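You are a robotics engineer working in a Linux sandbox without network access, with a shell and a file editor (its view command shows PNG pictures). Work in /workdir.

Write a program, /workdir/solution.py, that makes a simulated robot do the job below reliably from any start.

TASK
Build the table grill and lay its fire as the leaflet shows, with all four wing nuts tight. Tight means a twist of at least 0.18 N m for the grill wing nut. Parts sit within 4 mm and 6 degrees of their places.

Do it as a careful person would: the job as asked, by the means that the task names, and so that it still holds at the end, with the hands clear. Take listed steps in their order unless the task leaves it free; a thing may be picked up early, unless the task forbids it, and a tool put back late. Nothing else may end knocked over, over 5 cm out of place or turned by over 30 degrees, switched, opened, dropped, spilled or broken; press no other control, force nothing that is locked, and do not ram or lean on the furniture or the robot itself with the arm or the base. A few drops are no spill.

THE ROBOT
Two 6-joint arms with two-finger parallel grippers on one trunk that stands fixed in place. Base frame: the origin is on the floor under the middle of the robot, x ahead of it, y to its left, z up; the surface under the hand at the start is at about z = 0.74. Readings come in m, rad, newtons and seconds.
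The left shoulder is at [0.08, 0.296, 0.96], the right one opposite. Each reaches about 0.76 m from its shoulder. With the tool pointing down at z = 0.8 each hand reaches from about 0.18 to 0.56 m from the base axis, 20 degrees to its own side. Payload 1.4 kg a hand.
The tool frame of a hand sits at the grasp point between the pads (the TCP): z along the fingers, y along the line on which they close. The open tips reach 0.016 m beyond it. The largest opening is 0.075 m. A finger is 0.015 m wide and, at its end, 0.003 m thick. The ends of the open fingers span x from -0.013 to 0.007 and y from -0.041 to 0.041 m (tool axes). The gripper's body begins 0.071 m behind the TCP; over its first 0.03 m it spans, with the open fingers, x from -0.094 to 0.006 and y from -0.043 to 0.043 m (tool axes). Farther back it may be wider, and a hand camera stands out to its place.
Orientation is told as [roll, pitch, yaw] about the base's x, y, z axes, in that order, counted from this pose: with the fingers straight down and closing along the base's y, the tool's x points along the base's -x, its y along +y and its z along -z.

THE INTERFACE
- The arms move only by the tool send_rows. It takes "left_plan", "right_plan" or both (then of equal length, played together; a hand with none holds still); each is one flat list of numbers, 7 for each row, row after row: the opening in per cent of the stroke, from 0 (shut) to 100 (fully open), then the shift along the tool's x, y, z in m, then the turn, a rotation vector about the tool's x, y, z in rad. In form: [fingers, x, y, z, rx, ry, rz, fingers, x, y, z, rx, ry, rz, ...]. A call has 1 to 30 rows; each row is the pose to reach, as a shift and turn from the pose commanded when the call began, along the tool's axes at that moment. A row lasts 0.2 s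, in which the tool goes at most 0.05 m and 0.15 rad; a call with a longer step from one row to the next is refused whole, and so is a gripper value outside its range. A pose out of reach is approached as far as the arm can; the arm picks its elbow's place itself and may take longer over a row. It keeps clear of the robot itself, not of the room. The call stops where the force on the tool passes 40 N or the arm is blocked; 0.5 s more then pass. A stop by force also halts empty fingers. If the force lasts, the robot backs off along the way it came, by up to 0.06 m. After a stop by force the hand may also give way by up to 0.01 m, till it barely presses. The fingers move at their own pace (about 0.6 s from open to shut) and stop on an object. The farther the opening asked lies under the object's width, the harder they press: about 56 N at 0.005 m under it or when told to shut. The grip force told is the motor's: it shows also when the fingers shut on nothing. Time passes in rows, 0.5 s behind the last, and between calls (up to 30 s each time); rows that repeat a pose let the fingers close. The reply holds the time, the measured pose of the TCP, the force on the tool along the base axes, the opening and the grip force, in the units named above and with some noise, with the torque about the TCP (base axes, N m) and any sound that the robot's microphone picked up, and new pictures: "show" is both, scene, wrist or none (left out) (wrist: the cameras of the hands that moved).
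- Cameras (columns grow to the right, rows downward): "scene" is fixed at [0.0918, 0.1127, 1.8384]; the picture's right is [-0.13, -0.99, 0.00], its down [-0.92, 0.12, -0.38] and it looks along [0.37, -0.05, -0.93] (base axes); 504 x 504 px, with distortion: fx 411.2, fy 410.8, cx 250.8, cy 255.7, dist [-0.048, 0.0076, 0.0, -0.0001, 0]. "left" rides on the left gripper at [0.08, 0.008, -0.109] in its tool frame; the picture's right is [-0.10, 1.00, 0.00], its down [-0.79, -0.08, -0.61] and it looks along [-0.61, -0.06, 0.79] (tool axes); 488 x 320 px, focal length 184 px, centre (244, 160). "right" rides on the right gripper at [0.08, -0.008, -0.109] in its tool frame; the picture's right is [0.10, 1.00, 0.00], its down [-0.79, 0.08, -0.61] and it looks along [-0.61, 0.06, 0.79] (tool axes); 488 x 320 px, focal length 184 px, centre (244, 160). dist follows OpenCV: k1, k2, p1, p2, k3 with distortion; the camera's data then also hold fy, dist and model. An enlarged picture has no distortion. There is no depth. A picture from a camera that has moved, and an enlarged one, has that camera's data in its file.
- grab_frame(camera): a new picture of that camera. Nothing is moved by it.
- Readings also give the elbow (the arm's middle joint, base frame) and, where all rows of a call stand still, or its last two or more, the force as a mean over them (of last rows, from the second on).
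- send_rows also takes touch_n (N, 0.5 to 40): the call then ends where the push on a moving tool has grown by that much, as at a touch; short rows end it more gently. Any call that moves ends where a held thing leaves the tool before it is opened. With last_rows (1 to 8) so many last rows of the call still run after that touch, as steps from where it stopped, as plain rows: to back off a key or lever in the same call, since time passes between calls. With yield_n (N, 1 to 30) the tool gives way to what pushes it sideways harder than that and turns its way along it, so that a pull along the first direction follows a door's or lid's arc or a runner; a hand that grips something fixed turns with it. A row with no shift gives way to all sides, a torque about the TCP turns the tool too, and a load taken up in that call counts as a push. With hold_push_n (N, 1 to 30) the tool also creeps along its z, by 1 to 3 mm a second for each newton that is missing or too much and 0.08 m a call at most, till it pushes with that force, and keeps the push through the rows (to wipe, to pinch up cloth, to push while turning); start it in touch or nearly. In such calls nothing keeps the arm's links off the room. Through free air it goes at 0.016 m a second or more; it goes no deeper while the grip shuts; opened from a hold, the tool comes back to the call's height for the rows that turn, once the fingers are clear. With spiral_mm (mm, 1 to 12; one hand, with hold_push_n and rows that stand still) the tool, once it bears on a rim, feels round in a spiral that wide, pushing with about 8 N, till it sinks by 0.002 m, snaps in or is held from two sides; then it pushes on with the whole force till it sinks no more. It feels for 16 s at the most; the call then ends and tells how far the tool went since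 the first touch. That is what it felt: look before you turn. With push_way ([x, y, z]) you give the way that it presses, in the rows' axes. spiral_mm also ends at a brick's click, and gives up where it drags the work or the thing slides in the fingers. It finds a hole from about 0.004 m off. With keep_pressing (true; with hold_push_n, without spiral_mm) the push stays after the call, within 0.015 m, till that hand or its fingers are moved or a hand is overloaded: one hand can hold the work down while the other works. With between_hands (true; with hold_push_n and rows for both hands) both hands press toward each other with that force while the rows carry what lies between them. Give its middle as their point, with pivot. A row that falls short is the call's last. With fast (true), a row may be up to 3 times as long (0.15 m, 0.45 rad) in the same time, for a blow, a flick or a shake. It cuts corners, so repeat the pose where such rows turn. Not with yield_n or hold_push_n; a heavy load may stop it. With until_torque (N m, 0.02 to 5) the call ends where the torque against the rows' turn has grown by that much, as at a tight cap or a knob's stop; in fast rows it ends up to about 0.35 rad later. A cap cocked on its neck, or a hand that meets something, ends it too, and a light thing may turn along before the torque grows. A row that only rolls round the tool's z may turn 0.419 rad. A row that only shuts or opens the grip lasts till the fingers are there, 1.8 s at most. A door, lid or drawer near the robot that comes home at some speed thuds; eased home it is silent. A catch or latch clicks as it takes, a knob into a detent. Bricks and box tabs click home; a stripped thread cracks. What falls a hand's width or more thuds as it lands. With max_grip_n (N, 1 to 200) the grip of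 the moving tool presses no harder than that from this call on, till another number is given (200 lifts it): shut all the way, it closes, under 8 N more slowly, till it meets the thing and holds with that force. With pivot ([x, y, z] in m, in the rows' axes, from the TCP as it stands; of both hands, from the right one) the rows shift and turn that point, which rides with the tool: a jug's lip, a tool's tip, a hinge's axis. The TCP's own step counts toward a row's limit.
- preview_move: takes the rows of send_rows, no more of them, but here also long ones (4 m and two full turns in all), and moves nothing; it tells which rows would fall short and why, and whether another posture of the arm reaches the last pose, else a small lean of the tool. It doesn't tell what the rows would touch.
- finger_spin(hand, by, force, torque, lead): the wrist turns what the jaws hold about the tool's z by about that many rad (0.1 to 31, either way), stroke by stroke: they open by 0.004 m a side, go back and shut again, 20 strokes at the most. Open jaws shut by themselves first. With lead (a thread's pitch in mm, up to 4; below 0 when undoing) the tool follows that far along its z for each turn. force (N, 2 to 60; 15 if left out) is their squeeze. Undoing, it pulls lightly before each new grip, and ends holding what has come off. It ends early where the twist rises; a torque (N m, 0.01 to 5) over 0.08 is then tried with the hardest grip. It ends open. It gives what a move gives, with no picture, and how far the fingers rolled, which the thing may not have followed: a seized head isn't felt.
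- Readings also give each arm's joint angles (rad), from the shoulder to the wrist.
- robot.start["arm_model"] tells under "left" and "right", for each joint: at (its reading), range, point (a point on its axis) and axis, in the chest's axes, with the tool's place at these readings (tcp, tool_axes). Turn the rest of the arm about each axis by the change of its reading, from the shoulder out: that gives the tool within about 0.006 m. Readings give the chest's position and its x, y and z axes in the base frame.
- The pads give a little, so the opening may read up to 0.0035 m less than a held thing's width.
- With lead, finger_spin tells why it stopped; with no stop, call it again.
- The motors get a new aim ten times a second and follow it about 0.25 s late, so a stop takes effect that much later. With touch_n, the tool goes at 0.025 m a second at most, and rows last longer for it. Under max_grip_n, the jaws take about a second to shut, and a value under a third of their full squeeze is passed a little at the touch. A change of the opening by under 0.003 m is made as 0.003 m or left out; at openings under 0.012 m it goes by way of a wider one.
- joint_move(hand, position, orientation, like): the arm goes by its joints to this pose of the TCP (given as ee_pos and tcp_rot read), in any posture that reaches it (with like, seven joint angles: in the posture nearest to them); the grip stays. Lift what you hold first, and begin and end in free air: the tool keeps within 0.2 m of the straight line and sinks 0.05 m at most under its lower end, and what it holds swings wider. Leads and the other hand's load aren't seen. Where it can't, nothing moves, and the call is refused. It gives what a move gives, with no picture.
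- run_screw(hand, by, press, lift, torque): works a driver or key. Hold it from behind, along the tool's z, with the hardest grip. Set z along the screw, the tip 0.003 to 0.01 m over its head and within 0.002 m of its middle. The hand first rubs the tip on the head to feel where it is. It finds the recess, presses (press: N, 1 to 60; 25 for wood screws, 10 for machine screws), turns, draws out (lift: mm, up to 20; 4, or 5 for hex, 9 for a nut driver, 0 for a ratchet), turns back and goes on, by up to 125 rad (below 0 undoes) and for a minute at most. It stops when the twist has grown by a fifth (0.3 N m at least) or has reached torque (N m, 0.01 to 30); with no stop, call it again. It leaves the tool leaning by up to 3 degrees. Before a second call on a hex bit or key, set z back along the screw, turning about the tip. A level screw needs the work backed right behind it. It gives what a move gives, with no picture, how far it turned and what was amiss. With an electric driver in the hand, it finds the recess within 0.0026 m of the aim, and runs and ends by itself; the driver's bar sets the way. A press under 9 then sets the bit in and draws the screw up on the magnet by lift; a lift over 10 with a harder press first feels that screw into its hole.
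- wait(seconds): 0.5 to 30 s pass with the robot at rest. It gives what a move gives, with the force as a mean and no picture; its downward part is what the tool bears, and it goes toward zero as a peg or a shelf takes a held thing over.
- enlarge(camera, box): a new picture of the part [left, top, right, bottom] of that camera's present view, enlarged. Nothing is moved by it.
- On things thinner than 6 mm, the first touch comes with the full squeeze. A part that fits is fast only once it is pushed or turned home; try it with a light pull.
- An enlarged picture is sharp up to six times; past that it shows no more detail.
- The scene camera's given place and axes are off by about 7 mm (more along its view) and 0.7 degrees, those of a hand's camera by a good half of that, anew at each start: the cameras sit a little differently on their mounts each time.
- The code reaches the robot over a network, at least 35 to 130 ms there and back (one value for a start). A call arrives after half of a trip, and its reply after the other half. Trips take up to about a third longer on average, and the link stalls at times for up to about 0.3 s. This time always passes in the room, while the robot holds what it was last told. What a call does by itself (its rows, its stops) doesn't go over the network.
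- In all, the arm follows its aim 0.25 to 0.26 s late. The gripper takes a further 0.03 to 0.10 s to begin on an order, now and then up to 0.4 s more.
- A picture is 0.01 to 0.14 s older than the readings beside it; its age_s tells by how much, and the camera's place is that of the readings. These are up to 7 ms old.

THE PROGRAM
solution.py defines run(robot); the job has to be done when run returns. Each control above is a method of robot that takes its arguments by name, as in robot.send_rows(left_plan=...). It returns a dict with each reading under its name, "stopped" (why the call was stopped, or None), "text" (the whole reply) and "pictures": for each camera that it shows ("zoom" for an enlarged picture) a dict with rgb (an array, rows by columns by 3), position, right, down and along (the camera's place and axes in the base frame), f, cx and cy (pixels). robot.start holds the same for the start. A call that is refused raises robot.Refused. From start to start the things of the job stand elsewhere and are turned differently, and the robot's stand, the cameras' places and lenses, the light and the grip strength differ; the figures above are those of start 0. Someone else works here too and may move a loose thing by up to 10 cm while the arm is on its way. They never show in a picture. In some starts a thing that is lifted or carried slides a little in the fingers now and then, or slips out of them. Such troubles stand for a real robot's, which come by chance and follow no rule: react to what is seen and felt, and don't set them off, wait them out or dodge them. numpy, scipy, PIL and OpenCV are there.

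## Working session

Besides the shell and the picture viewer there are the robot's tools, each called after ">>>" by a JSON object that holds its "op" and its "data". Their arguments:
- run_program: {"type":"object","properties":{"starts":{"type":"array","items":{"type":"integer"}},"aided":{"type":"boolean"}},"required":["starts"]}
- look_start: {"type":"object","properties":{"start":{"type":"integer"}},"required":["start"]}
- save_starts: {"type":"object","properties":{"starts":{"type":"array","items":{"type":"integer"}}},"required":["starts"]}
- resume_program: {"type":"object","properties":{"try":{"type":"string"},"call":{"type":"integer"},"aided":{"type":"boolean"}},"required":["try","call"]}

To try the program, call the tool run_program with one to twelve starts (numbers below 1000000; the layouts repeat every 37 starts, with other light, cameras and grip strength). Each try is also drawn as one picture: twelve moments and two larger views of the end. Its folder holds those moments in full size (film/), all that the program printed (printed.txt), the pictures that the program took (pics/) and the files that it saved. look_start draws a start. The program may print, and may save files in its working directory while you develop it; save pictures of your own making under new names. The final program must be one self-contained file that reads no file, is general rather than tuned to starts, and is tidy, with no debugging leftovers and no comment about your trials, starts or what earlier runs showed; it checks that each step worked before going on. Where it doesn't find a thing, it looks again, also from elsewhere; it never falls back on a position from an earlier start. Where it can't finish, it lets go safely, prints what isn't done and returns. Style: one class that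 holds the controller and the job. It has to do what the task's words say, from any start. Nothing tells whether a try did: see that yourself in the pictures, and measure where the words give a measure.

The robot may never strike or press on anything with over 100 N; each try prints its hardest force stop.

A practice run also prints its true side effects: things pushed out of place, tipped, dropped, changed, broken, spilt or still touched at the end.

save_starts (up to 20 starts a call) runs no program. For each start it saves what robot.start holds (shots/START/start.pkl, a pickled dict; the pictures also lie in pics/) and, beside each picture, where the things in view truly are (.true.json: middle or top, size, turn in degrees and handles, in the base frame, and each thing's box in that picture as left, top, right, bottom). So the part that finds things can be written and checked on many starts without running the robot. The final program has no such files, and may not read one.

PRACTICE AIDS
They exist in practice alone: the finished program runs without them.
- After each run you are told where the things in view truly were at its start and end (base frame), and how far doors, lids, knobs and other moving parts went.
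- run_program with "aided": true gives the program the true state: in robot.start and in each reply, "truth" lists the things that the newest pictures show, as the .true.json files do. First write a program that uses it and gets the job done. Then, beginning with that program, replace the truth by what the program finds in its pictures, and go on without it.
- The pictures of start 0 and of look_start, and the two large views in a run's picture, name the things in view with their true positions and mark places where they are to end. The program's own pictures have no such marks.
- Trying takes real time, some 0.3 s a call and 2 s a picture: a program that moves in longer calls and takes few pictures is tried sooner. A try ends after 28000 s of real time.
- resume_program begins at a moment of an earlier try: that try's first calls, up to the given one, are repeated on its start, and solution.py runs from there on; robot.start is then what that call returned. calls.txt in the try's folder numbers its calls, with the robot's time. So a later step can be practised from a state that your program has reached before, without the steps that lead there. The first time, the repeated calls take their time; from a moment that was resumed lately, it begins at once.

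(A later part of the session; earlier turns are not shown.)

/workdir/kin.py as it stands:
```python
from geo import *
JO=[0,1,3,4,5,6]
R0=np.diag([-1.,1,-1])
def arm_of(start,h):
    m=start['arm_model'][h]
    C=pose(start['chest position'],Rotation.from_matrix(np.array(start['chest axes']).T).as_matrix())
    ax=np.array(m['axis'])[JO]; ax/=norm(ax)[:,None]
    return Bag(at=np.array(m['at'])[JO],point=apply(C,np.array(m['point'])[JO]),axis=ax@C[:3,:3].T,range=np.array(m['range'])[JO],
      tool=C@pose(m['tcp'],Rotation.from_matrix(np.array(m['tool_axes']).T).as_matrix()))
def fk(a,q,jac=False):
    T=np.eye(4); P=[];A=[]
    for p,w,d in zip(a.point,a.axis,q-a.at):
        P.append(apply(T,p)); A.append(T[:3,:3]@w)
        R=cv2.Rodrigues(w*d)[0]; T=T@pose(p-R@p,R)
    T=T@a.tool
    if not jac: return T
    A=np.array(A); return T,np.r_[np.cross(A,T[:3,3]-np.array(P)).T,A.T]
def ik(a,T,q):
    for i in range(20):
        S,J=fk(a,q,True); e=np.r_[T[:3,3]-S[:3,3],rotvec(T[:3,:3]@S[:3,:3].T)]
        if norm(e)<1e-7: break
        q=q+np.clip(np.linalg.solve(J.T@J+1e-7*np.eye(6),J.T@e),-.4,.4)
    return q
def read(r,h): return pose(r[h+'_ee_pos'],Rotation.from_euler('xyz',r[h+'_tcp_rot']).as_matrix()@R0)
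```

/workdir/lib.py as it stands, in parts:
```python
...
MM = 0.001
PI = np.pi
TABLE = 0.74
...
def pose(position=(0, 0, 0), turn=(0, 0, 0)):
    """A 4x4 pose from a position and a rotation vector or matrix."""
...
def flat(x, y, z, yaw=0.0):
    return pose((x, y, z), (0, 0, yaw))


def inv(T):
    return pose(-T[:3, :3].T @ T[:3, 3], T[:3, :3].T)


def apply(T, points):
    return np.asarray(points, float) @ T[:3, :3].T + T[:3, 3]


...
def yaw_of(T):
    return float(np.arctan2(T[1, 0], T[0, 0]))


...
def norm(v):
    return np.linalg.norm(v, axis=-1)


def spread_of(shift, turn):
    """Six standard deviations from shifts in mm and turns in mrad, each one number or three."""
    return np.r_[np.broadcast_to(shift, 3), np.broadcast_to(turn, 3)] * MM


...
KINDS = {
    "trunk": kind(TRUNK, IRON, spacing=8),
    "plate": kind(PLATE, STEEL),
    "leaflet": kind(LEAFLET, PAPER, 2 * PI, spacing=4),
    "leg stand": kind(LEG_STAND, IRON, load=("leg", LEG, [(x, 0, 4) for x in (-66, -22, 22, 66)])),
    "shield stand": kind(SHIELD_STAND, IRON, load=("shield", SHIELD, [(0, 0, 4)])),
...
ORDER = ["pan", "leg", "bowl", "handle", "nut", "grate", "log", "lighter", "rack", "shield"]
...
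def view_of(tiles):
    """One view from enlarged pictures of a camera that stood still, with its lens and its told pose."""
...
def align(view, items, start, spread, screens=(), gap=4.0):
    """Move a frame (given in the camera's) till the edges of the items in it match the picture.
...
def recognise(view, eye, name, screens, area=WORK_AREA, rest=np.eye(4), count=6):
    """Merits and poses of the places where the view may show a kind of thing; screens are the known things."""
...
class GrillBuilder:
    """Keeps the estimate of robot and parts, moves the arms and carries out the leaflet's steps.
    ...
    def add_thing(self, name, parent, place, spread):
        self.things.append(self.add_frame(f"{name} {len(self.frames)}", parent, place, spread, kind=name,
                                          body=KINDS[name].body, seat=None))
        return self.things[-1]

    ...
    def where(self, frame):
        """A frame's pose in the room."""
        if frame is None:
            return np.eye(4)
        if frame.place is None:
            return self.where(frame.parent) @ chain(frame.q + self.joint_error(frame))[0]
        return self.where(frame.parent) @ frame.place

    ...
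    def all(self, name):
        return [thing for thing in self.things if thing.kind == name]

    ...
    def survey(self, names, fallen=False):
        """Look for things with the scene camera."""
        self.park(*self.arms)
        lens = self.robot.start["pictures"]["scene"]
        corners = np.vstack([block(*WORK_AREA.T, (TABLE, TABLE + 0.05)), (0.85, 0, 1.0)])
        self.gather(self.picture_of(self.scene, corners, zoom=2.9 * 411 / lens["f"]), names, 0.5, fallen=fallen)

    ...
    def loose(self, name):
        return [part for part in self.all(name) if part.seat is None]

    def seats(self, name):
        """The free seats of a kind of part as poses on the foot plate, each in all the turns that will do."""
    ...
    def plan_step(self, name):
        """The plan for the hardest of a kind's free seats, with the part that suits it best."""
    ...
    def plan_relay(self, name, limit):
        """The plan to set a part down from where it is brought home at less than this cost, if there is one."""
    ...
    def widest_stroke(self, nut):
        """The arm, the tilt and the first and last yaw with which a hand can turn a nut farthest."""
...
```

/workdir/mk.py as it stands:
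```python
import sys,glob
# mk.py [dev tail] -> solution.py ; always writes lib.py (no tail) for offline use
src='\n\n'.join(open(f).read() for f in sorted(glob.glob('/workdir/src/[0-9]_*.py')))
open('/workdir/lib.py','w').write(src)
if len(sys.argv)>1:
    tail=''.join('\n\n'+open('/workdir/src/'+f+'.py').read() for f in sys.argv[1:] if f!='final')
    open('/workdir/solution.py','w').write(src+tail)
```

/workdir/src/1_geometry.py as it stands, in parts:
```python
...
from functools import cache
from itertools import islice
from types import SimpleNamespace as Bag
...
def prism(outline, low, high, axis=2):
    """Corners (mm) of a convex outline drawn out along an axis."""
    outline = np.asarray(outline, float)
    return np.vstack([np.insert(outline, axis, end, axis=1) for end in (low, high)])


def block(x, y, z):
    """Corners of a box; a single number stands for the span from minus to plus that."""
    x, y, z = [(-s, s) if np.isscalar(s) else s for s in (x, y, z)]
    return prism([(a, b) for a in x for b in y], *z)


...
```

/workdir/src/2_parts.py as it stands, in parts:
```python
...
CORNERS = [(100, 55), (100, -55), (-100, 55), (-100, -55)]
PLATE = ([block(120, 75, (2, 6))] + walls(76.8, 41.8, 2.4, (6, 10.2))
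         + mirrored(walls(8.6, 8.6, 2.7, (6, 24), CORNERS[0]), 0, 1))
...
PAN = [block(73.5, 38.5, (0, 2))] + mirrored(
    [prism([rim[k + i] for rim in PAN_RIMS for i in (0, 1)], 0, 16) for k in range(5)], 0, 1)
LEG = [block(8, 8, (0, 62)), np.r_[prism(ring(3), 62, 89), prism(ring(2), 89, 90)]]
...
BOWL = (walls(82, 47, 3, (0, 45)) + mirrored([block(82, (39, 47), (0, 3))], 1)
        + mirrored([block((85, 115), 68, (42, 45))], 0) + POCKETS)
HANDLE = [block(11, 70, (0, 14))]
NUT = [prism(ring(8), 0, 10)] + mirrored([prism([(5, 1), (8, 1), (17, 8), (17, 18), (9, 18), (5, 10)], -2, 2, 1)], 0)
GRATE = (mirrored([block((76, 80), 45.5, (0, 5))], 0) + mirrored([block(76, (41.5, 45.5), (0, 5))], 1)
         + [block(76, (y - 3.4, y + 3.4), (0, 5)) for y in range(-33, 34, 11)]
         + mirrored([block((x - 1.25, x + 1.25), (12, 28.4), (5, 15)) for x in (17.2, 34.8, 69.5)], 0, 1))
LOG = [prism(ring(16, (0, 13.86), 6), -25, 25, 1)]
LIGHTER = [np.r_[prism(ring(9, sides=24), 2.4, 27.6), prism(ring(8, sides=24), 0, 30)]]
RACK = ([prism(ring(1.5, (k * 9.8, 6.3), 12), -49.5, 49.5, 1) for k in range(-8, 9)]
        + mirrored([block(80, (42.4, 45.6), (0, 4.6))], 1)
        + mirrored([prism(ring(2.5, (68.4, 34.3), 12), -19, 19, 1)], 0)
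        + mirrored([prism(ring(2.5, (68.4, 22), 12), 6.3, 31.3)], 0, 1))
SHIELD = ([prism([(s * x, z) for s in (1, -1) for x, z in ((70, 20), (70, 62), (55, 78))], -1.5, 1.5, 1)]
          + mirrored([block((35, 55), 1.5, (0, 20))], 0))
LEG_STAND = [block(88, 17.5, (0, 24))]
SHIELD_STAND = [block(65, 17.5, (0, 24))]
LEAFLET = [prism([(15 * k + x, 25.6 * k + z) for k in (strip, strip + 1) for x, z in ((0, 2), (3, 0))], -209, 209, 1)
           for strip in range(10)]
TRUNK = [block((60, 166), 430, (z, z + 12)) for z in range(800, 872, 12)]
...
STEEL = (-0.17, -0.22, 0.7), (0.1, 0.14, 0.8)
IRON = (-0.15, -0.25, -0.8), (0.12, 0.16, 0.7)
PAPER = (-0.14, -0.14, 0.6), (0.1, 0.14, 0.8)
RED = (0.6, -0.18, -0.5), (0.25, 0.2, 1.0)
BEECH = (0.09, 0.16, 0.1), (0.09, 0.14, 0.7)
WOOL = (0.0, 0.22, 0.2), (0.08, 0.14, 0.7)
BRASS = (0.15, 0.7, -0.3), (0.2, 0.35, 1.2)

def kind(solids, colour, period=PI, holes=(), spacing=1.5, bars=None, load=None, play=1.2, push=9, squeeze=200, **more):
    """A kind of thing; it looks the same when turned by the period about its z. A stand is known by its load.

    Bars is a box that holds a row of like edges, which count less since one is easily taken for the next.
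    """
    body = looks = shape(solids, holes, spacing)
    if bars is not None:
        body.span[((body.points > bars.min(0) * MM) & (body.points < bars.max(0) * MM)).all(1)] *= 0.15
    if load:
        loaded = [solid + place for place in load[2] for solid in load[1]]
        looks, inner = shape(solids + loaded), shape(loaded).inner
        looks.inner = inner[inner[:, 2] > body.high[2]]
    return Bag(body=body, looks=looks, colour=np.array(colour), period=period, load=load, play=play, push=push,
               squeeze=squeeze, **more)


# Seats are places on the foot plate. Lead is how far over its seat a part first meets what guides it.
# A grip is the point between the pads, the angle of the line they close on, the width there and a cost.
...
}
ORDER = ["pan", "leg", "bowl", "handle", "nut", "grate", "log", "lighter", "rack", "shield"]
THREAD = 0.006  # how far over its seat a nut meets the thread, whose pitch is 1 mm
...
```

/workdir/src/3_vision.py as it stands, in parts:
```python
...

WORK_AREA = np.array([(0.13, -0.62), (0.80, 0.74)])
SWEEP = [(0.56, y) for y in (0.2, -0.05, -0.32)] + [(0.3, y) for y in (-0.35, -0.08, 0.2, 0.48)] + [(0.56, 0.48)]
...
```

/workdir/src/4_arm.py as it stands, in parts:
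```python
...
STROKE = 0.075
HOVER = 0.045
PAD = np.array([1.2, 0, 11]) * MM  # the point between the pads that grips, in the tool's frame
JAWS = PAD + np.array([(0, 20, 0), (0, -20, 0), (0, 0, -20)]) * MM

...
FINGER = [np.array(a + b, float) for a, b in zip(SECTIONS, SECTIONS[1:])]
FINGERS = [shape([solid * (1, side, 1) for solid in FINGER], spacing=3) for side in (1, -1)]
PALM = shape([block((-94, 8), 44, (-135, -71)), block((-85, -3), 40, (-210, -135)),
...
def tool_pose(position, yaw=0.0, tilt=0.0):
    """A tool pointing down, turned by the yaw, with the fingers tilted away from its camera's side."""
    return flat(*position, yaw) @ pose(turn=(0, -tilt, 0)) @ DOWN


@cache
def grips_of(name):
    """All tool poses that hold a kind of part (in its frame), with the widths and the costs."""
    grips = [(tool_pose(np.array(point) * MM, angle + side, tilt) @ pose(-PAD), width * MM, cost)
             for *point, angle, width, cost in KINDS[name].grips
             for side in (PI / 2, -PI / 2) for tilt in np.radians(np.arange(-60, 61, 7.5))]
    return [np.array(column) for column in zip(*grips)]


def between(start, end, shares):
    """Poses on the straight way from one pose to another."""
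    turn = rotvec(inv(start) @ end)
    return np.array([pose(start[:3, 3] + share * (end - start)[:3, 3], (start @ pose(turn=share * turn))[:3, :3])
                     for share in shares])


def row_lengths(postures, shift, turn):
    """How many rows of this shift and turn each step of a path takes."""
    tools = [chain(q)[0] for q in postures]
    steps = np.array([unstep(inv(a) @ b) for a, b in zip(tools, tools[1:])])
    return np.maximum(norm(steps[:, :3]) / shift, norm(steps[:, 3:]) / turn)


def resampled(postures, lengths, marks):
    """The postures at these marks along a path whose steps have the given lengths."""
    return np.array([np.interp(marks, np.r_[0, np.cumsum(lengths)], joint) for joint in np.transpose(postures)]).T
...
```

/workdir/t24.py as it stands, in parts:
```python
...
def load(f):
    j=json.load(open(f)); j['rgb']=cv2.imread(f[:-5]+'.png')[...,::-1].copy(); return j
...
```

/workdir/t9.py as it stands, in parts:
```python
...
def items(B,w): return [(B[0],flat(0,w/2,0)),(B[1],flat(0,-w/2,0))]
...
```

```bash
cd /workdir; ls runs | tr '\n' ' '; ls runs/011_start3 shots/3 shots/3/pics; python3 - <<'E'
import pickle,json
s=pickle.load(open('runs/011_start3/survey.pkl','rb'))
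print(type(s), list(s.keys()) if isinstance(s,dict) else len(s))
def d(x,n=0):
    if isinstance(x,dict): return {k:d(v,n+1) for k,v in list(x.items())[:12]} if n<2 else '...'
    if isinstance(x,(list,tuple)): return [d(x[0],n+1),len(x)] if x else []
    return getattr(x,'shape',x if not isinstance(x,str) else x[:20])
print(d(s))
E
tail -n 30 t16.py t17.py | cut -c1-200
```

```text
001_start0 003_start0 004_start0 006_start0 006_start2 006_start4 006_start5 007_start0 008_start0 009_start2 009_start5 010_start2 010_start5 011_start0 011_start1 011_start11 011_start3 011_start4 011_start5 011_start6 011_start8 011_start9 012_start0 012_start6 013_start0 013_start1 014_start0 014_start1 015_start0 015_start1 016_start1 017_start1 018_start1 019_start1 020_start1 021_start1 022_start1 023_start0 024_start1 025_start1 026_start1 027_start1 028_start1 029_start1 030_start1 031_start1 032_start1 033_start1 034_start1 runs/011_start3:
calls.txt
film
film.png
log.pkl
pics
printed.txt
solution.py
survey.pkl

shots/3:
pics
start.pkl

shots/3/pics:
000_left.json
000_left.png
000_left.true.json
000_right.json
000_right.png
000_right.true.json
000_scene.json
000_scene.png
000_scene.true.json
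<class 'list'> 7
[['scene', 3], 7]
==> t16.py <==
from lib import *
import pickle,json,time,sys
np.set_printoptions(precision=3,suppress=True,linewidth=170)
N={'plate':1,'leaflet':1,'bowl':1,'pan':1,'rack':1,'grate':1,'leg stand':1,'shield stand':1,'handle':2,'log':3,'lighter':2,'nut':4}
for s in map(int,sys.argv[1:]):
    v=view_of(pickle.load(open(f'runs/011_start{s}/survey.pkl','rb'))[0][1]); t0=time.time(); im=np.nan_to_num(layer(v,v.told,v.rgb,.745,WORK_AREA,.0016)).astype(np.uint8).copy(); S=f'{s} '
    scr=[(KINDS['trunk'].body,inv(v.told),.002)]
    for n,c in N.items():
        got=[]; S+=f' {n}:'
        for m,W in recognise(v,v.told,n,scr,count=2*c+4):
            if any(norm(W[:2,3]-g[:2,3])<.035 for g in got): continue
            S+=(' |' if len(got)==c else '')+' %d'%(m*100); got.append(W)
            if len(got)>c: break
            T=inv(v.told)@W; b=KINDS[n].looks
            for p in apply(W,b.points[visible_edges(v,b,T,scr)]):
                p=v.told[:3,3]+(p-v.told[:3,3])*(.745-v.told[2,3])/(p[2]-v.told[2,3]); cv2.circle(im,tuple(((p[:2]-WORK_AREA[0])/.0016).round().astype(int)[::-1].tolist()),0,(0,255,0))
            scr.append((b,T,.001))
    print(S,'%.1fs'%(time.time()-t0)); cv2.imwrite(f'v/d{s}.png',im[::-1,::-1,::-1])

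==> t17.py <==
from lib import *
import pickle,time
from kin import arm_of,fk,JO
np.set_printoptions(precision=4,suppress=True,linewidth=170)
class R: start=pickle.load(open('shots/0/start.pkl','rb'))
g=GrillBuilder(R)
for a in g.arms:
    print(a.joints.q,np.array(R.start[a.name+'_joint angles'])[JO],unstep(inv(g.where(a.tool))@g.told_tool(R.start,a.name)),unstep(a.mount))
    aside = joints_for(tool_pose((0.02, 0.28 * a.side, 0.05), 1.5 * a.side)); t=time.time(); p=g.route(a,aside); print(aside,leeway(aside),len(p),len(paced([a.joints.q,*p],1)),time.time()-t)
    t=time.time(); print([len(g.viewpoints(a,np.array([.5,.05,.74]),d)) for d in(.3,.25,.22)],time.time()-t)
print(len(g.cloud()),{k:len(v.body.cloud) for k,v in KINDS.items()})
```

>>> {"op": "save_starts", "data": {"starts": [12,13,14,15,16,17,18,19,20,21,22,23,24]}}

```text
shots/12: start.pkl, pics/000_scene.true.json, pics/000_right.true.json, pics/000_left.true.json
shots/13: start.pkl, pics/000_scene.true.json, pics/000_right.true.json, pics/000_left.true.json
shots/14: start.pkl, pics/000_scene.true.json, pics/000_right.true.json, pics/000_left.true.json
shots/15: start.pkl, pics/000_scene.true.json, pics/000_right.true.json, pics/000_left.true.json
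shots/16: start.pkl, pics/000_scene.true.json, pics/000_right.true.json, pics/000_left.true.json
shots/17: start.pkl, pics/000_scene.true.json, pics/000_right.true.json, pics/000_left.true.json
shots/18: start.pkl, pics/000_scene.true.json, pics/000_right.true.json, pics/000_left.true.json
shots/19: start.pkl, pics/000_scene.true.json, pics/000_right.true.json, pics/000_left.true.json
shots/20: start.pkl, pics/000_scene.true.json, pics/000_right.true.json, pics/000_left.true.json
shots/21: start.pkl, pics/000_scene.true.json, pics/000_right.true.json, pics/000_left.true.json
shots/22: start.pkl, pics/000_scene.true.json, pics/000_right.true.json, pics/000_left.true.json
shots/23: start.pkl, pics/000_scene.true.json, pics/000_right.true.json, pics/000_left.true.json
shots/24: start.pkl, pics/000_scene.true.json, pics/000_right.true.json, pics/000_left.true.json
```

```bash
cd /workdir; python3 - <<'E'
import json,collections
for s in (3,4):
  for c in ('scene','left','right'):
    t=json.load(open(f'shots/{s}/pics/000_{c}.true.json'))
    t=t['things'] if isinstance(t,dict) else t
    print(s,c,len(t),dict(collections.Counter(x['name'] for x in t)))
print(t[0])
E
```

```text
3 scene 16 {'grill foot plate': 1, 'ash pan': 1, 'grill leg': 4, 'fire bowl': 1, 'grill handle': 2, 'charcoal grate': 1, 'charcoal log': 3, 'wood-wool firelighter': 2, 'cooking rack': 1}
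3 left 16 {'grill foot plate': 1, 'ash pan': 1, 'grill leg': 4, 'fire bowl': 1, 'grill handle': 2, 'charcoal grate': 1, 'charcoal log': 3, 'wood-wool firelighter': 2, 'cooking rack': 1}
3 right 16 {'grill foot plate': 1, 'ash pan': 1, 'grill leg': 4, 'fire bowl': 1, 'grill handle': 2, 'charcoal grate': 1, 'charcoal log': 3, 'wood-wool firelighter': 2, 'cooking rack': 1}
4 scene 16 {'grill foot plate': 1, 'ash pan': 1, 'grill leg': 4, 'fire bowl': 1, 'grill handle': 2, 'charcoal grate': 1, 'charcoal log': 3, 'wood-wool firelighter': 2, 'cooking rack': 1}
4 left 16 {'grill foot plate': 1, 'ash pan': 1, 'grill leg': 4, 'fire bowl': 1, 'grill handle': 2, 'charcoal grate': 1, 'charcoal log': 3, 'wood-wool firelighter': 2, 'cooking rack': 1}
4 right 16 {'grill foot plate': 1, 'ash pan': 1, 'grill leg': 4, 'fire bowl': 1, 'grill handle': 2, 'charcoal grate': 1, 'charcoal log': 3, 'wood-wool firelighter': 2, 'cooking rack': 1}
{'name': 'grill foot plate', 'centre': [0.411, 0.11, 0.752], 'size': [0.24, 0.15, 0.024], 'yaw': -90.0, 'tilt': 0, 'foot_top_z': [0.74, 0.764], 'box': [251, 104, 375, 171]}
```

```bash
cd /workdir; python3 mk.py; cat > t25.py <<'E'
# layouts -> lay/N.pkl  (list of (kind, 4x4)) from truth + detector
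from lib import *
import pickle,json,sys,os
os.makedirs('lay',exist_ok=True)
K={'grill foot plate':'plate','ash pan':'pan','fire bowl':'bowl','grill handle':'handle','charcoal grate':'grate','charcoal log':'log','wood-wool firelighter':'lighter','cooking rack':'rack'}
for s in map(int,sys.argv[1:]):
    st=pickle.load(open(f'shots/{s}/start.pkl','rb')); tr=[]
    for c in ('scene','left','right'):
        t=json.load(open(f'shots/{s}/pics/000_{c}.true.json')); t=t['things'] if isinstance(t,dict) else t
        for x in t:
            if all(x['centre']!=y['centre'] for y in tr): tr.append(x)
    L=[(K[x['name']],flat(*x['centre'][:2],TABLE,np.radians(x['yaw']))) for x in tr if x['name'] in K]
    legs=np.array([x['centre'] for x in tr if x['name']=='grill leg']); d=legs[-1]-legs[0]
    L.append(('leg stand',flat(*legs.mean(0)[:2],TABLE,np.arctan2(d[1],d[0]))))
    if os.path.exists(f'runs/011_start{s}/survey.pkl'): v=view_of(pickle.load(open(f'runs/011_start{s}/survey.pkl','rb'))[0][1])
    else:
        p=st['pictures']['scene']; j=json.load(open(f'shots/{s}/pics/000_scene.json'))
        M=np.array([[p['f'],0,p['cx']],[0,j.get('fy',p['f']),p['cy']],[0,0,1]]); N=M.copy(); N[:2]*=2; N[1,1]=N[0,0]
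        mp=cv2.initUndistortRectifyMap(M,np.array(j['dist'],float),None,N,(1008,1008),cv2.CV_32FC1)
        v=view_of([dict(p,rgb=cv2.remap(p['rgb'],*mp,cv2.INTER_CUBIC),f=N[0,0],cx=N[0,2],cy=N[1,2])])
    eye=v.told
    # align the eye to the truth by the plate
    P=[T for k,T in L if k=='plate'][0]
    f=align(v,[(KINDS[k].looks,inv(P)@T) for k,T in L if k in('plate','pan','grate','handle','leg stand')],inv(eye)@P,np.diag(spread_of((12,12,8),(8,8,12))))
    if f.score>.35: eye=P@inv(f.T)
    scr=[(KINDS['trunk'].body,inv(eye),.002)]+[(KINDS[k].looks,inv(eye)@T,.002) for k,T in L]; S=f'{s} {f.score:.2f} n{len(L)}'
    for n,c in (('leaflet',1),('shield stand',1),('nut',4)):
        got=[]; S+=f' {n}:'
        for m,W in recognise(v,eye,n,scr,count=2*c+4):
            if any(norm(W[:2,3]-g[:2,3])<.03 for g in got) or len(got)==c: continue
            S+=' %d'%(m*100); got.append(W)
            if m>.25: L.append((n,flat(*W[:2,3],TABLE,yaw_of(W)))); scr.append((KINDS[n].looks,inv(eye)@W,.001))
    print(S); pickle.dump(L,open(f'lay/{s}.pkl','wb'))
E
python3 t25.py $(seq 0 12) > /tmp/a.txt 2>&1 & python3 t25.py $(seq 13 24) > /tmp/b.txt 2>&1; wait; cat /tmp/a.txt /tmp/b.txt
```

```text
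0 0.72 n13 leaflet: 67 shield stand: 80 nut: 90 80 77 72
1 0.74 n13 leaflet: 65 shield stand: 70 nut: 87 83 82 82
2 0.61 n13 leaflet: 77 shield stand: 58 nut: 75 72 59 57
3 0.59 n13 leaflet: 91 shield stand: 75 nut: 100 99 98 84
4 0.70 n13 leaflet: 82 shield stand: 63 nut: 95 95 59 54
5 0.60 n13 leaflet: 41 shield stand: 67 nut: 88 56 54
6 0.71 n13 leaflet: 73 shield stand: 76 nut: 100 98 97 91
7 0.60 n13 leaflet: 63 shield stand: 40 nut: 72 65 59 58
8 0.75 n13 leaflet: 75 shield stand: 74 nut: 99 97 92 92
9 0.74 n13 leaflet: 91 shield stand: 85 nut: 87 84 77 63
10 0.56 n13 leaflet: 73 shield stand: 53 nut: 69 62 61 50
11 0.67 n13 leaflet: 63 shield stand: 64 nut: 98 98 93 84
12 0.39 n13 leaflet: 54 shield stand: 50 nut: 66 66 55 44
13 0.42 n13 leaflet: 58 shield stand: 29 nut: 66 62 61 54
14 0.50 n13 leaflet: 55 shield stand: 47 nut: 62 61 49 36
15 0.50 n13 leaflet: 67 shield stand: 49 nut: 67 61 59 57
16 0.53 n13 leaflet: 72 shield stand: 31 nut: 67 66 59 53
17 0.50 n13 leaflet: 72 shield stand: 49 nut: 77 64 63 63
18 0.50 n13 leaflet: 80 shield stand: 28 nut: 74 58 52 46
19 0.51 n13 leaflet: 58 shield stand: 40 nut: 74 71 68 61
20 0.46 n13 leaflet: 62 shield stand: 45 nut: 72 55 53 51
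21 0.59 n13 leaflet: 55 shield stand: 59 nut: 74 70 68 55
22 0.49 n13 leaflet: 61 shield stand: 45 nut: 57 48 44 34
23 0.50 n13 leaflet: 63 shield stand: 58 nut: 60 60 56 48
24 0.47 n13 leaflet: 65 shield stand: 53 nut: 67 66 32 28
```

```bash
cd /workdir; cat > t26.py <<'E'
from lib import *
import pickle,sys
C={'plate':(200,200,200),'pan':(160,160,160),'bowl':(40,40,200),'handle':(100,170,220),'grate':(90,90,90),'log':(40,40,40),'lighter':(150,220,240),'rack':(220,180,180),'leg stand':(120,60,0),'shield stand':(0,120,0),'nut':(0,200,255),'leaflet':(255,255,255),'trunk':(0,0,0)}
ims=[]
for s in range(25):
    im=np.full((230,400,3),(170,200,170),np.uint8); px=lambda p:np.c_[200-p[:,1]*300+15,230-(p[:,0]-.08)*300].astype(np.int32)
    for k,T in pickle.load(open(f'lay/{s}.pkl','rb'))+[('trunk',np.eye(4))]:
        for so in KINDS[k].looks.solids: cv2.fillConvexPoly(im,cv2.convexHull(px(apply(T,so))),C[k])
    for y in (.3,-.3): cv2.circle(im,tuple(px(np.array([[.06,y]]))[0].tolist()),int(.55*300),(255,0,0))
    cv2.putText(im,str(s),(3,20),0,.7,(0,0,0),2); im[:,-1]=im[-1]=0; ims.append(im)
cv2.imwrite('v/lay.png',np.vstack([np.hstack(ims[i*5:i*5+5]) for i in range(5)]))
E
python3 t26.py
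```

```text
(no output)
```

View /workdir/v/lay.png

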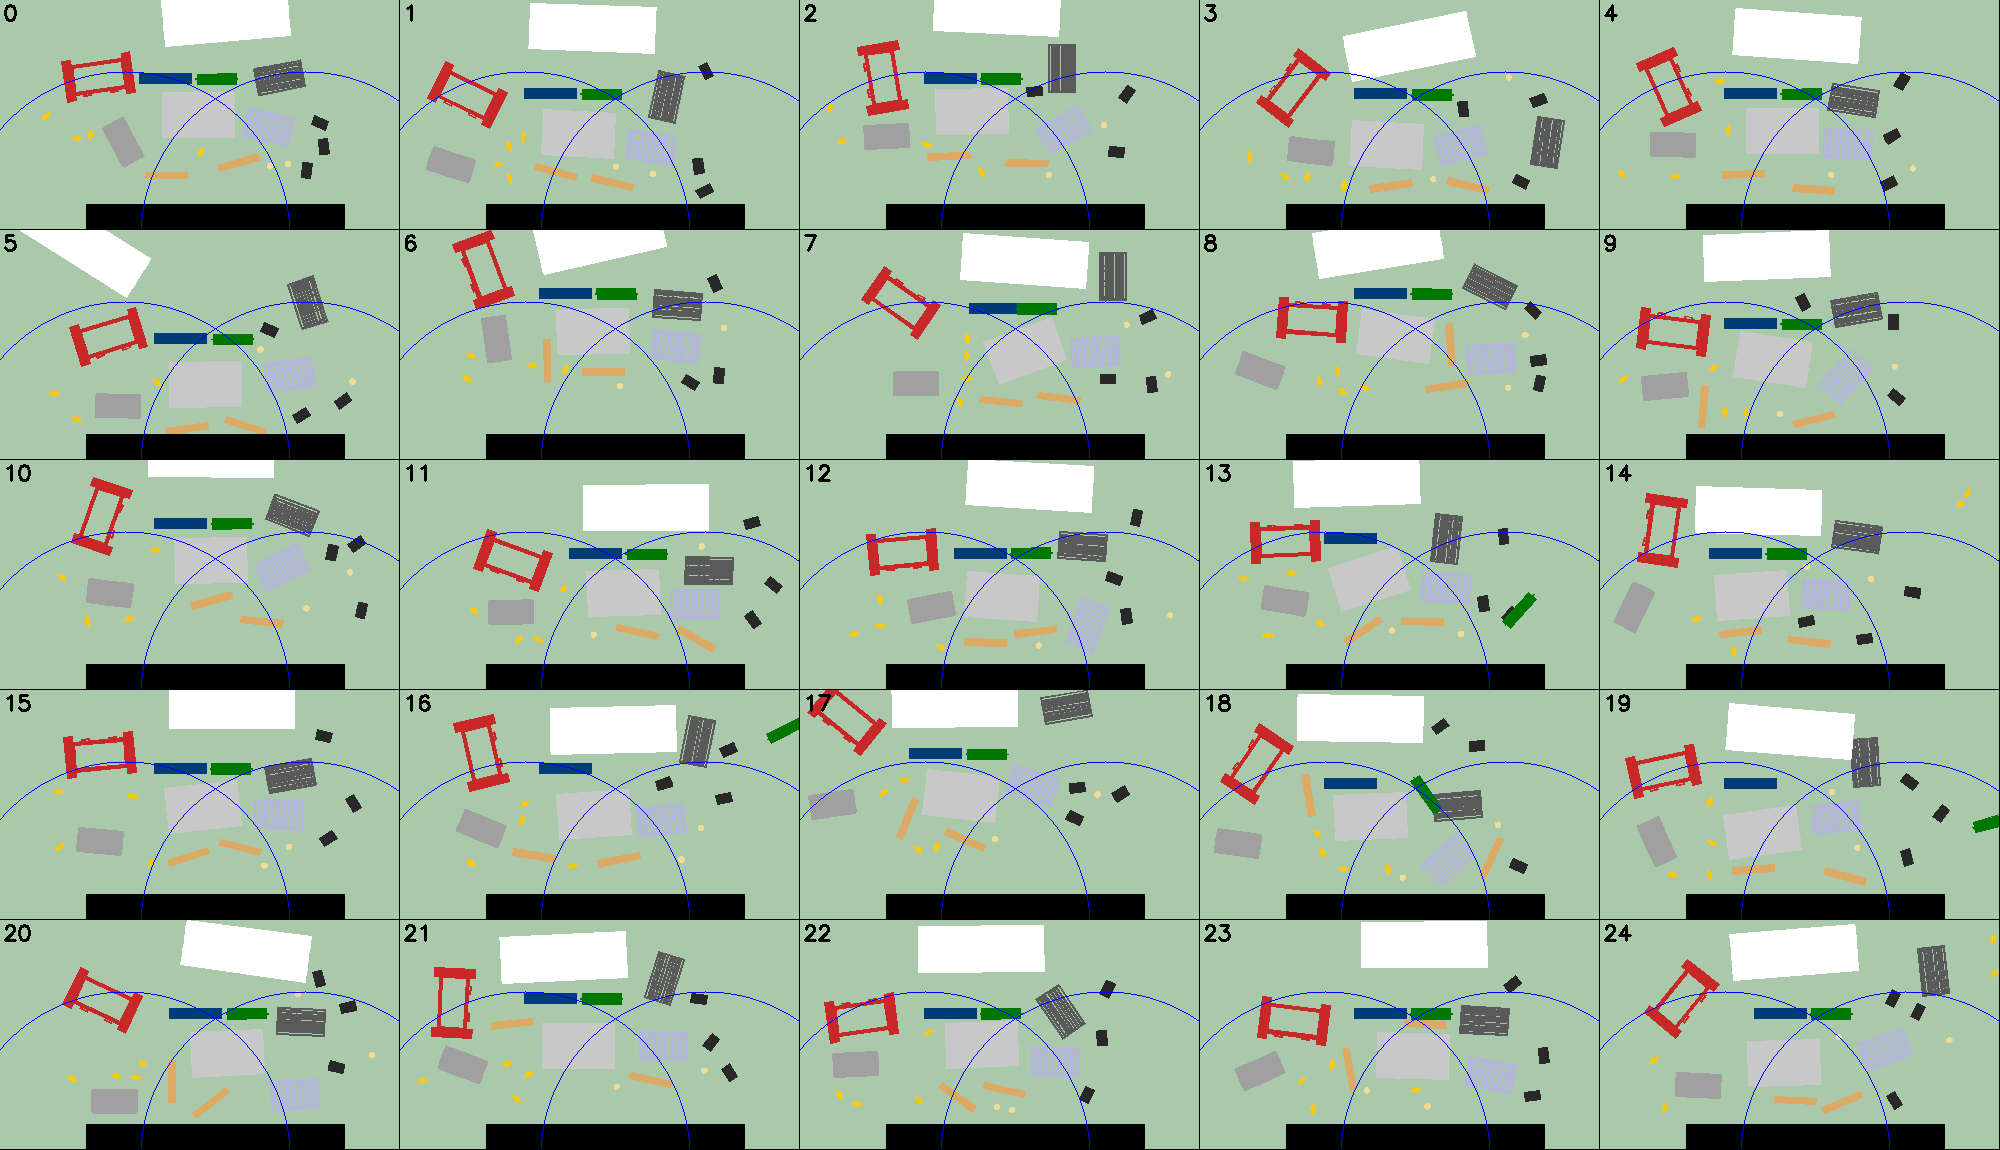

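```bash
cd /workdir; cat > t27.py <<'E'
# offline planner on layouts
from lib import *
import pickle,sys,time
np.set_printoptions(precision=0,suppress=True,linewidth=200)
def state(s):
    class R: start=pickle.load(open(f'shots/{s}/start.pkl','rb')); Refused=KeyError
    g=GrillBuilder(R); L=pickle.load(open(f'lay/{s}.pkl','rb'))
    ls=[T for k,T in L if k=='leg stand'][0]
    L=[(k,T) for k,T in L if k!='shield stand' and (k!='nut' or T[0,3]<.66)]+[('shield stand',flat(ls[0,3],ls[1,3]-.172,TABLE,PI/2))]
    for k,T in L:
        t=g.add_thing(k,None,T,np.zeros(6)); g.sites.append(T[:2,3])
        if KINDS[k].load:
            for sp in KINDS[k].load[2]: g.add_thing(KINDS[k].load[0],t,pose(np.array(sp)*MM),np.zeros(6))
    g.plate=g.all('plate')[0]
    return g
if __name__=='__main__':
  for s in map(int,sys.argv[1:]):
    g=state(s); S=f'{s}:'; t0=time.time()
    for n in ORDER:
        S+=' '+n[:3]
        for k in range(len(KINDS[n].seats)):
            if not g.loose(n): S+=' ?'; continue
            p=g.plan_step(n)
            for _ in range(2):
                r=g.plan_relay(n,p.cost-1.5 if p else np.inf)
                if r:
                    S+=' R%.0f'%r.cost; r.part.parent=None; r.part.place=r.spot; p=g.plan_step(n)
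                else: break
            if not p:
                part=g.loose(n)[0]; seat=g.seats(n)[0][0]; S+=' NONE'+str(g.where(part)[:2,3]*1000)
            else: part,seat=p.part,p.seat; S+=' %.0f'%p.cost
            part.parent=g.plate; part.place=seat.copy(); part.seat=seat
            if n=='nut':
                try: a,tl,top,bot=g.widest_stroke(part); S+='(%.1f)'%(top-bot)
                except RuntimeError: S+='(X)'
    print(S,'%.0fs'%(time.time()-t0),flush=True)
E
export OMP_NUM_THREADS=1 OPENBLAS_NUM_THREADS=1; timeout 560 python3 t27.py $(seq 0 12) > /tmp/a.txt 2>&1 & timeout 560 python3 t27.py $(seq 13 24) > /tmp/b.txt 2>&1; wait; cat /tmp/a.txt /tmp/b.txt
```

```text
0: pan 0 leg R1 1 2 2 R3 0 bow 0 han 1 1 nut R1 2(2.6) 1(3.5) 1(3.5) 1(3.5) gra 4 log 2 1 R0 0 lig 1 R0 0 rac 1 shi R5 0 171s
1: pan 0 leg 0 0 0 0 bow 0 han 1 1 nut 1(3.5) 1(3.5) 1(3.5) 1(3.5) gra 4 log 2 R1 1 R2 0 lig 0 0 rac 0 shi 1 31s
2: pan 0 leg 2 1 2 2 bow 1 han 2 1 nut 2(2.6) 1(3.5) 1(3.5) 1(3.5) gra NONE[ 618. -157.] log R0 1 R0 0 R1 0 lig 0 R0 0 rac 1 shi R5 0 92s
3: pan 0 leg 0 0 0 1 bow 0 han 1 2 nut 1(3.5) 1(3.5) 1(3.5) 1(3.5) gra 2 log 2 0 R0 0 lig 0 1 rac 0 shi R1 0 19s
4: pan 0 leg 0 0 0 0 bow 1 han 1 R2 1 nut 1(3.5) 1(3.5) 1(3.5) 1(3.5) gra 4 log 2 1 R1 0 lig 0 R0 0 rac 0 shi 1 42s
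5: pan 0 leg 0 0 0 0 bow 0 han NONE[184.  93.] NONE[ 194. -103.] nut 1(3.5) 1(3.5) 1(3.5) ? gra R3 2 log 1 0 2 lig 0 0 rac 0 shi 0 51s
13: pan 0 leg 1 1 2 2 bow 0 han 1 1 nut 2(2.8) 1(3.5) 1(3.5) 1(3.5) gra 7 log R0 2 R0 0 R3 0 lig 0 0 rac 0 shi R5 0 30s
14: pan 0 leg 0 0 0 0 bow R2 0 han 1 1 nut 1(3.5) R6 1(3.5) ? ? gra NONE[ 589. -140.] log 1 2 R0 0 lig 0 R0 0 rac 0 shi 0 39s
15: pan 0 leg R2 0 2 R3 0 R4 0 bow NONE[630. 383.] han 1 1 nut R1 2(2.8) 1(3.5) 1(3.5) 1(3.5) gra 3 log 1 0 R6 0 lig 1 1 rac 0 shi R4 2 162s
16: pan 0 leg 2 2 2 R3 0 bow R3 0 han 1 1 nut 2(3.0) 1(3.5) 1(3.5) 1(3.5) gra NONE[ 674. -275.] log 1 0 R5 0 lig R0 0 R0 0 rac 0 shi R5 0 63s
17: pan 0 leg R4 0 R4 0 R4 0 R4 0 bow NONE[753. 560.] han 1 1 nut 2(2.6) 1(3.5) 1(3.5) 1(3.5) gra NONE[ 790. -172.] log R0 0 R0 0 R0 0 lig 0 R0 0 rac R0 0 shi NONE[635.  93.] 44s
18: pan 0 leg 0 0 0 0 bow R2 0 han 1 R1 1 nut 1(3.5) 1(3.5) 1(3.5) 1(3.5) gra 7 log R0 1 R4 0 NONE[725. -84.] lig 0 R0 0 rac 1 shi 1 44s
19: pan 0 leg 0 0 0 0 bow 0 han 1 R1 1 nut 1(3.5) 1(3.5) 1(3.5) 1(3.5) gra NONE[ 605. -167.] log R0 1 R0 0 R0 0 lig 0 R0 0 rac 0 shi 1 39s
20: pan 0 leg 1 1 1 1 bow 1 han 1 R2 1 nut R1 1(3.5) 2(3.5) 1(3.5) 1(3.5) gra 2 log 1 0 R5 0 lig 0 2 rac 0 shi 1 131s
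```

```bash
cd /workdir; pkill -f t27.py; python3 - <<'E'
import json
o=[]
for s in range(25):
    t=json.load(open(f'shots/{s}/pics/000_scene.true.json')); t=t['things'] if isinstance(t,dict) else t
    g=lambda n:[x for x in t if x['name']==n]
    o.append((s,[x['yaw'] for x in g('grill foot plate')],[x['yaw'] for x in g('grill leg')][:1],[x['yaw'] for x in g('fire bowl')]))
print(o)
t=json.load(open('shots/0/pics/000_scene.true.json')); print(type(t), t.keys() if isinstance(t,dict) else '')
E
ls v | head -80 | tr '\n' ' '
```

```text
[(0, [90.0], [-90.0], [98.0]), (1, [-93.0], [-90.0], [64.0]), (2, [-89.0], [-90.0], [9.0]), (3, [-93.0], [-90.0], [-38.0]), (4, [-90.0], [-90.0], [-156.0]), (5, [91.0], [-90.0], [107.0]), (6, [-89.0], [-90.0], [20.0]), (7, [110.0], [-90.0], [-125.0]), (8, [-98.0], [-90.0], [-94.0]), (9, [-99.0], [-90.0], [-97.0]), (10, [-89.0], [-90.0], [161.0]), (11, [-88.0], [-90.0], [70.0]), (12, [-94.0], [-90.0], [95.0]), (13, [-73.0], [-90.0], [-88.0]), (14, [-86.0], [-90.0], [-8.0]), (15, [-84.0], [-90.0], [-85.0]), (16, [-86.0], [-90.0], [-167.0]), (17, [-96.0], [-90.0], [51.0]), (18, [-87.0], [-90.0], [-34.0]), (19, [-82.0], [-90.0], [102.0]), (20, [-87.0], [-90.0], [65.0]), (21, [-90.0], [-90.0], [177.0]), (22, [-88.0], [-90.0], [-82.0]), (23, [-91.0], [-90.0], [83.0]), (24, [-89.0], [-90.0], [141.0])]
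<class 'dict'> dict_keys(['time_s', 'things'])
a.jpg a.png b.png c.png d0.png d1.png d11.png d3.png d4.png d5.png d6.png d8.png d9.png lay.png m.png o1.txt 
```

View /workdir/start0/pics/000_scene.png

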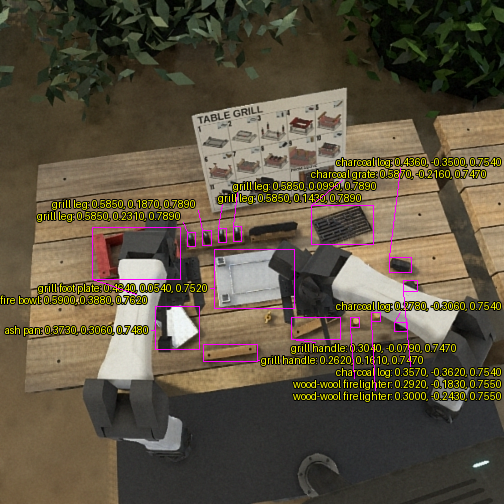

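```bash
cd /workdir; cp -r src /tmp/src_bak_1423
python3 - <<'E'
import re
def sub(f,a,b,n=1):
    s=open('src/'+f).read(); assert s.count(a)>=1,(f,a); open('src/'+f,'w').write(s.replace(a,b,n))
# ---- parts
sub('2_parts.py','''def kind(solids, colour, period=PI, holes=(), spacing=1.5, bars=None, load=None, play=1.2, push=9, squeeze=200, **more):''',
'''def kind(solids, colour, period=PI, holes=(), spacing=1.5, bars=None, load=None, **more):''')
sub('2_parts.py','''    return Bag(body=body, looks=looks, colour=np.array(colour), period=period, load=load, play=play, push=push,
               squeeze=squeeze, **more)
''','''    handling = {"play": 1.2, "push": 9, "squeeze": 200, "lean": 0, "presses": [], **more}
    return Bag(body=body, looks=looks, colour=np.array(colour), period=period, load=load, **handling)
''')
s=open('src/2_parts.py').read()
a=s.index('# Seats are places on the foot plate.'); b=s.index('ORDER = [')
s=s[:a]+'''# Seats are places on the foot plate. Lead is how far over its seat a part first meets what guides it, play how
# well it is lined up there, and push how much deeper it is then aimed. Presses are points to draw it along by.
# A grip is the point between the pads, the angle of the line they close on, the width there and a cost.
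KINDS = {
    "trunk": kind(TRUNK, IRON, spacing=8),
    "plate": kind(PLATE, STEEL),
    "leaflet": kind(LEAFLET, PAPER, 2 * PI, spacing=4),
    "leg stand": kind(LEG_STAND, IRON, load=("leg", LEG, [(x, 0, 4) for x in (-66, -22, 22, 66)])),
    "shield stand": kind(SHIELD_STAND, IRON, load=("shield", SHIELD, [(0, 0, 4)])),
    "pan": kind(PAN, STEEL, seats=[(0, 0, 6)], lead=4.2, presses=[(x, 0, 2) for x in (0, 30, -30)],
                grips=[(x, y, 12, PI / 2, 1.5, abs(x) / 60) for x in (0, 30, -30, 55, -55) for y in (39.25, -39.25)]
                + [(x, 0, 12, 0, 1.5, 1) for x in (74.25, -74.25)]),
    "leg": kind(LEG, IRON, PI / 2, seats=[(*corner, 6) for corner in CORNERS], lead=18, play=0.6,
                presses=[(0, 0, 40)],
                grips=[(0, 0, z, angle, 16, abs(z - 44) / 40) for angle in (0, PI / 2) for z in (44, 53)]),
    "bowl": kind(BOWL, RED, 2 * PI, [(*corner, 45, 4) for corner in CORNERS], seats=[(0, 0, 26)], lead=28, push=20,
                 lean=3, presses=[(x, y, 45) for x in (95, -95) for y in (0, 35, -35)],
                 grips=[(x, y, 28, PI / 2, 3, abs(x) / 30) for x in (0, 18, -18, 40, -40, 65, -65)
                        for y in (48.5, -48.5)]),
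    "handle": kind(HANDLE, BEECH, PI, [(0, y, 14, 3.8) for y in (55, -55)], seats=[(100, 0, 71), (-100, 0, 71)],
                   lead=25, play=0.9, presses=[(0, y, 14) for y in (0, 30, -30)],
                   grips=[(0, y, 9, 0, 22, abs(y) / 40) for y in (0, 22, -22)]),
    "nut": kind(NUT, BRASS, PI, [(0, 0, 10, 3.3)], 1.0, seats=[(*corner, 85) for corner in CORNERS], lead=11, play=0.6,
                presses=[(0, 0, 10)], grips=[(0, 0, 8, PI / 2, 16, 0), (0, 0, 12, 0, 34, 0.8)]),
    "grate": kind(GRATE, IRON, bars=block(75, 43, (-1, 5.1)), seats=[(0, 0, 29)], lead=42, play=0.9, push=6,
                  presses=[(x, y, 5) for x in (0, 52, -52) for y in (0, 36, -36)],
                  grips=[(x, y, 12.3, 0, 37, abs(x) / 25) for x in (0, 52.15, -52.15) for y in (18, -18)]),
    "log": kind(LOG, IRON, seats=[(x, 0, 34) for x in (0, 52, -52)], lead=10, squeeze=25,
                presses=[(0, y, 27.7) for y in (0, 12, -12)], grips=[(0, 0, 15, PI / 2, 50, 0), (0, 0, 13, 0, 32, 2)]),
    "lighter": kind(LIGHTER, WOOL, PI / 12, spacing=1.0, seats=[(26, 0, 34), (-26, 0, 34)], lead=20, squeeze=20,
                    presses=[(0, 0, 30)], grips=[(0, 0, 24, angle, 18, 0) for angle in np.arange(12) * PI / 12]),
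    "rack": kind(RACK, STEEL, seats=[(0, 0, 66.2)], lead=5, presses=[(x, 0, 7.8) for x in (0, 29.4, -29.4)],
                 grips=[(x, y, 18, *way) for x in (68.4, -68.4)
                        for y, *way in ((0, PI / 2, 49, 0), (22, 0, 5, 0.5), (-22, 0, 5, 0.5))]),
    "shield": kind(SHIELD, IRON, seats=[(0, 52, 51)], lead=20, play=0.6, lean=3,
                   grips=[(x, 0, 62, PI / 2, 3, abs(x) / 40) for x in (0, 25, -25, 48, -48)]),
}
'''+s[b:]
open('src/2_parts.py','w').write(s)
# ---- vision
sub('3_vision.py','WORK_AREA = np.array([(0.13, -0.62), (0.80, 0.74)])','WORK_AREA = np.array([(0.13, -0.62), (0.84, 0.74)])')
# ---- arm
s=open('src/4_arm.py').read()
a=s.index('@cache\ndef grips_of'); b=s.index('def between(')
s=s[:a]+'''@cache
def grips_of(name):
    """All tool poses that take and that then hold a kind of part (in its frame), with the widths and the costs.

    A thin part may be taken with the tool leaning across it, since the pads square it up.
    """
    this, grips = KINDS[name], []
    for *point, angle, width, cost in this.grips:
        for side, tilt in product((PI / 2, -PI / 2), np.radians(np.arange(-60, 61, 7.5))):
            hold = tool_pose(np.array(point) * MM, angle + side, tilt)
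            for lean in LEAN * np.arange(-this.lean, this.lean + 1):
                grips.append((hold @ pose(turn=(lean, 0, 0)) @ pose(-PAD), hold @ pose(-PAD), width * MM,
                              cost + 8 * abs(lean)))
    return [np.array(column) for column in zip(*grips)]


def pressing(point, way, lean, roll):
    """The tool's pose with the shut fingers' ends on a point, leaning so that they point a way over the table."""
    turn = pose(turn=lean * np.array([np.sin(way), -np.cos(way), 0])) @ tool_pose((0, 0, 0), way + roll)
    ends = apply(turn, FINGER_ENDS)
    return pose(point - ends[ends[:, 2] < ends[:, 2].min() + 0.0005].mean(0)) @ turn


'''+s[b:]
s=s.replace('HOVER = 0.045\n','HOVER = 0.045\nLEAN = 0.09\n').replace('FINGERS = [shape','FINGER_ENDS = prism([(x, y) for x in (-4, 7) for y in (-2.8, 2.8)], 16, 16) * MM\nFINGERS = [shape')
open('src/4_arm.py','w').write(s)
sub('1_geometry.py','from itertools import islice','from itertools import islice, product')
E
grep -h -A3 "RESULT" runs/015_start*/log.txt | head -5; for r in 015_start0 015_start1 025_start1 028_start1 023_start0; do grep -B1 RESULT runs/$r/log.txt | grep see | awk '{printf "%s %s %s; ",$4,$6,$7}'; echo; done; grep -h -i "left the\|slip" runs/*/calls.log | head -3 | cut -c1-400
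```

```text
96 105s RESULT [ 0.  -1.1 -0.2 -0.8  1.2 -1.2]
96 105s == CHECKPOINT done pan real 174 cpu 17
96 105s PLAN leg 8 left cost 3.6 seat [100.  55.   6.] pad [ 0.  0. 44.] tilt 30 yaws 1 1 36 36
99 109s    see leg 8 0.88 114 [ 0.2  1.2 -0.8  2.6 -1.9 -5.9] m0.6
--
pan 0.83 418; leg 0.84 146; leg 0.84 122; leg 0.37 117; leg 0.81 122; bowl 0.80 926; handle 0.94 186; handle 0.89 188; 
pan 0.79 429; leg 0.80 120; leg 0.83 119; leg 0.85 120; leg 0.85 112; bowl 0.75 779; handle 0.89 193; handle 0.86 193; 
grate 0.66 336; log 0.75 127; 
log 0.74 81; log 0.78 113; lighter 0.87 46; lighter 0.82 51; rack 0.68 1675; shield 0.54 201; 
nut 0.85 98; nut 0.86 94; 
382 301.9 send_rows {'left_plan': 18} stopped in row 5 (left hand): the held thing left the tool; the commanded pose is now the measured one [1.0, -0.5, 0.4] [0.0, -0.01, 0.02] 0.0 44.0 ["left joints allow a turn about the tool's z of: [1.571, -2.618]", 'stopped in row 5 (left hand): the held thing left the tool; the commanded pose is now the measured one']
```

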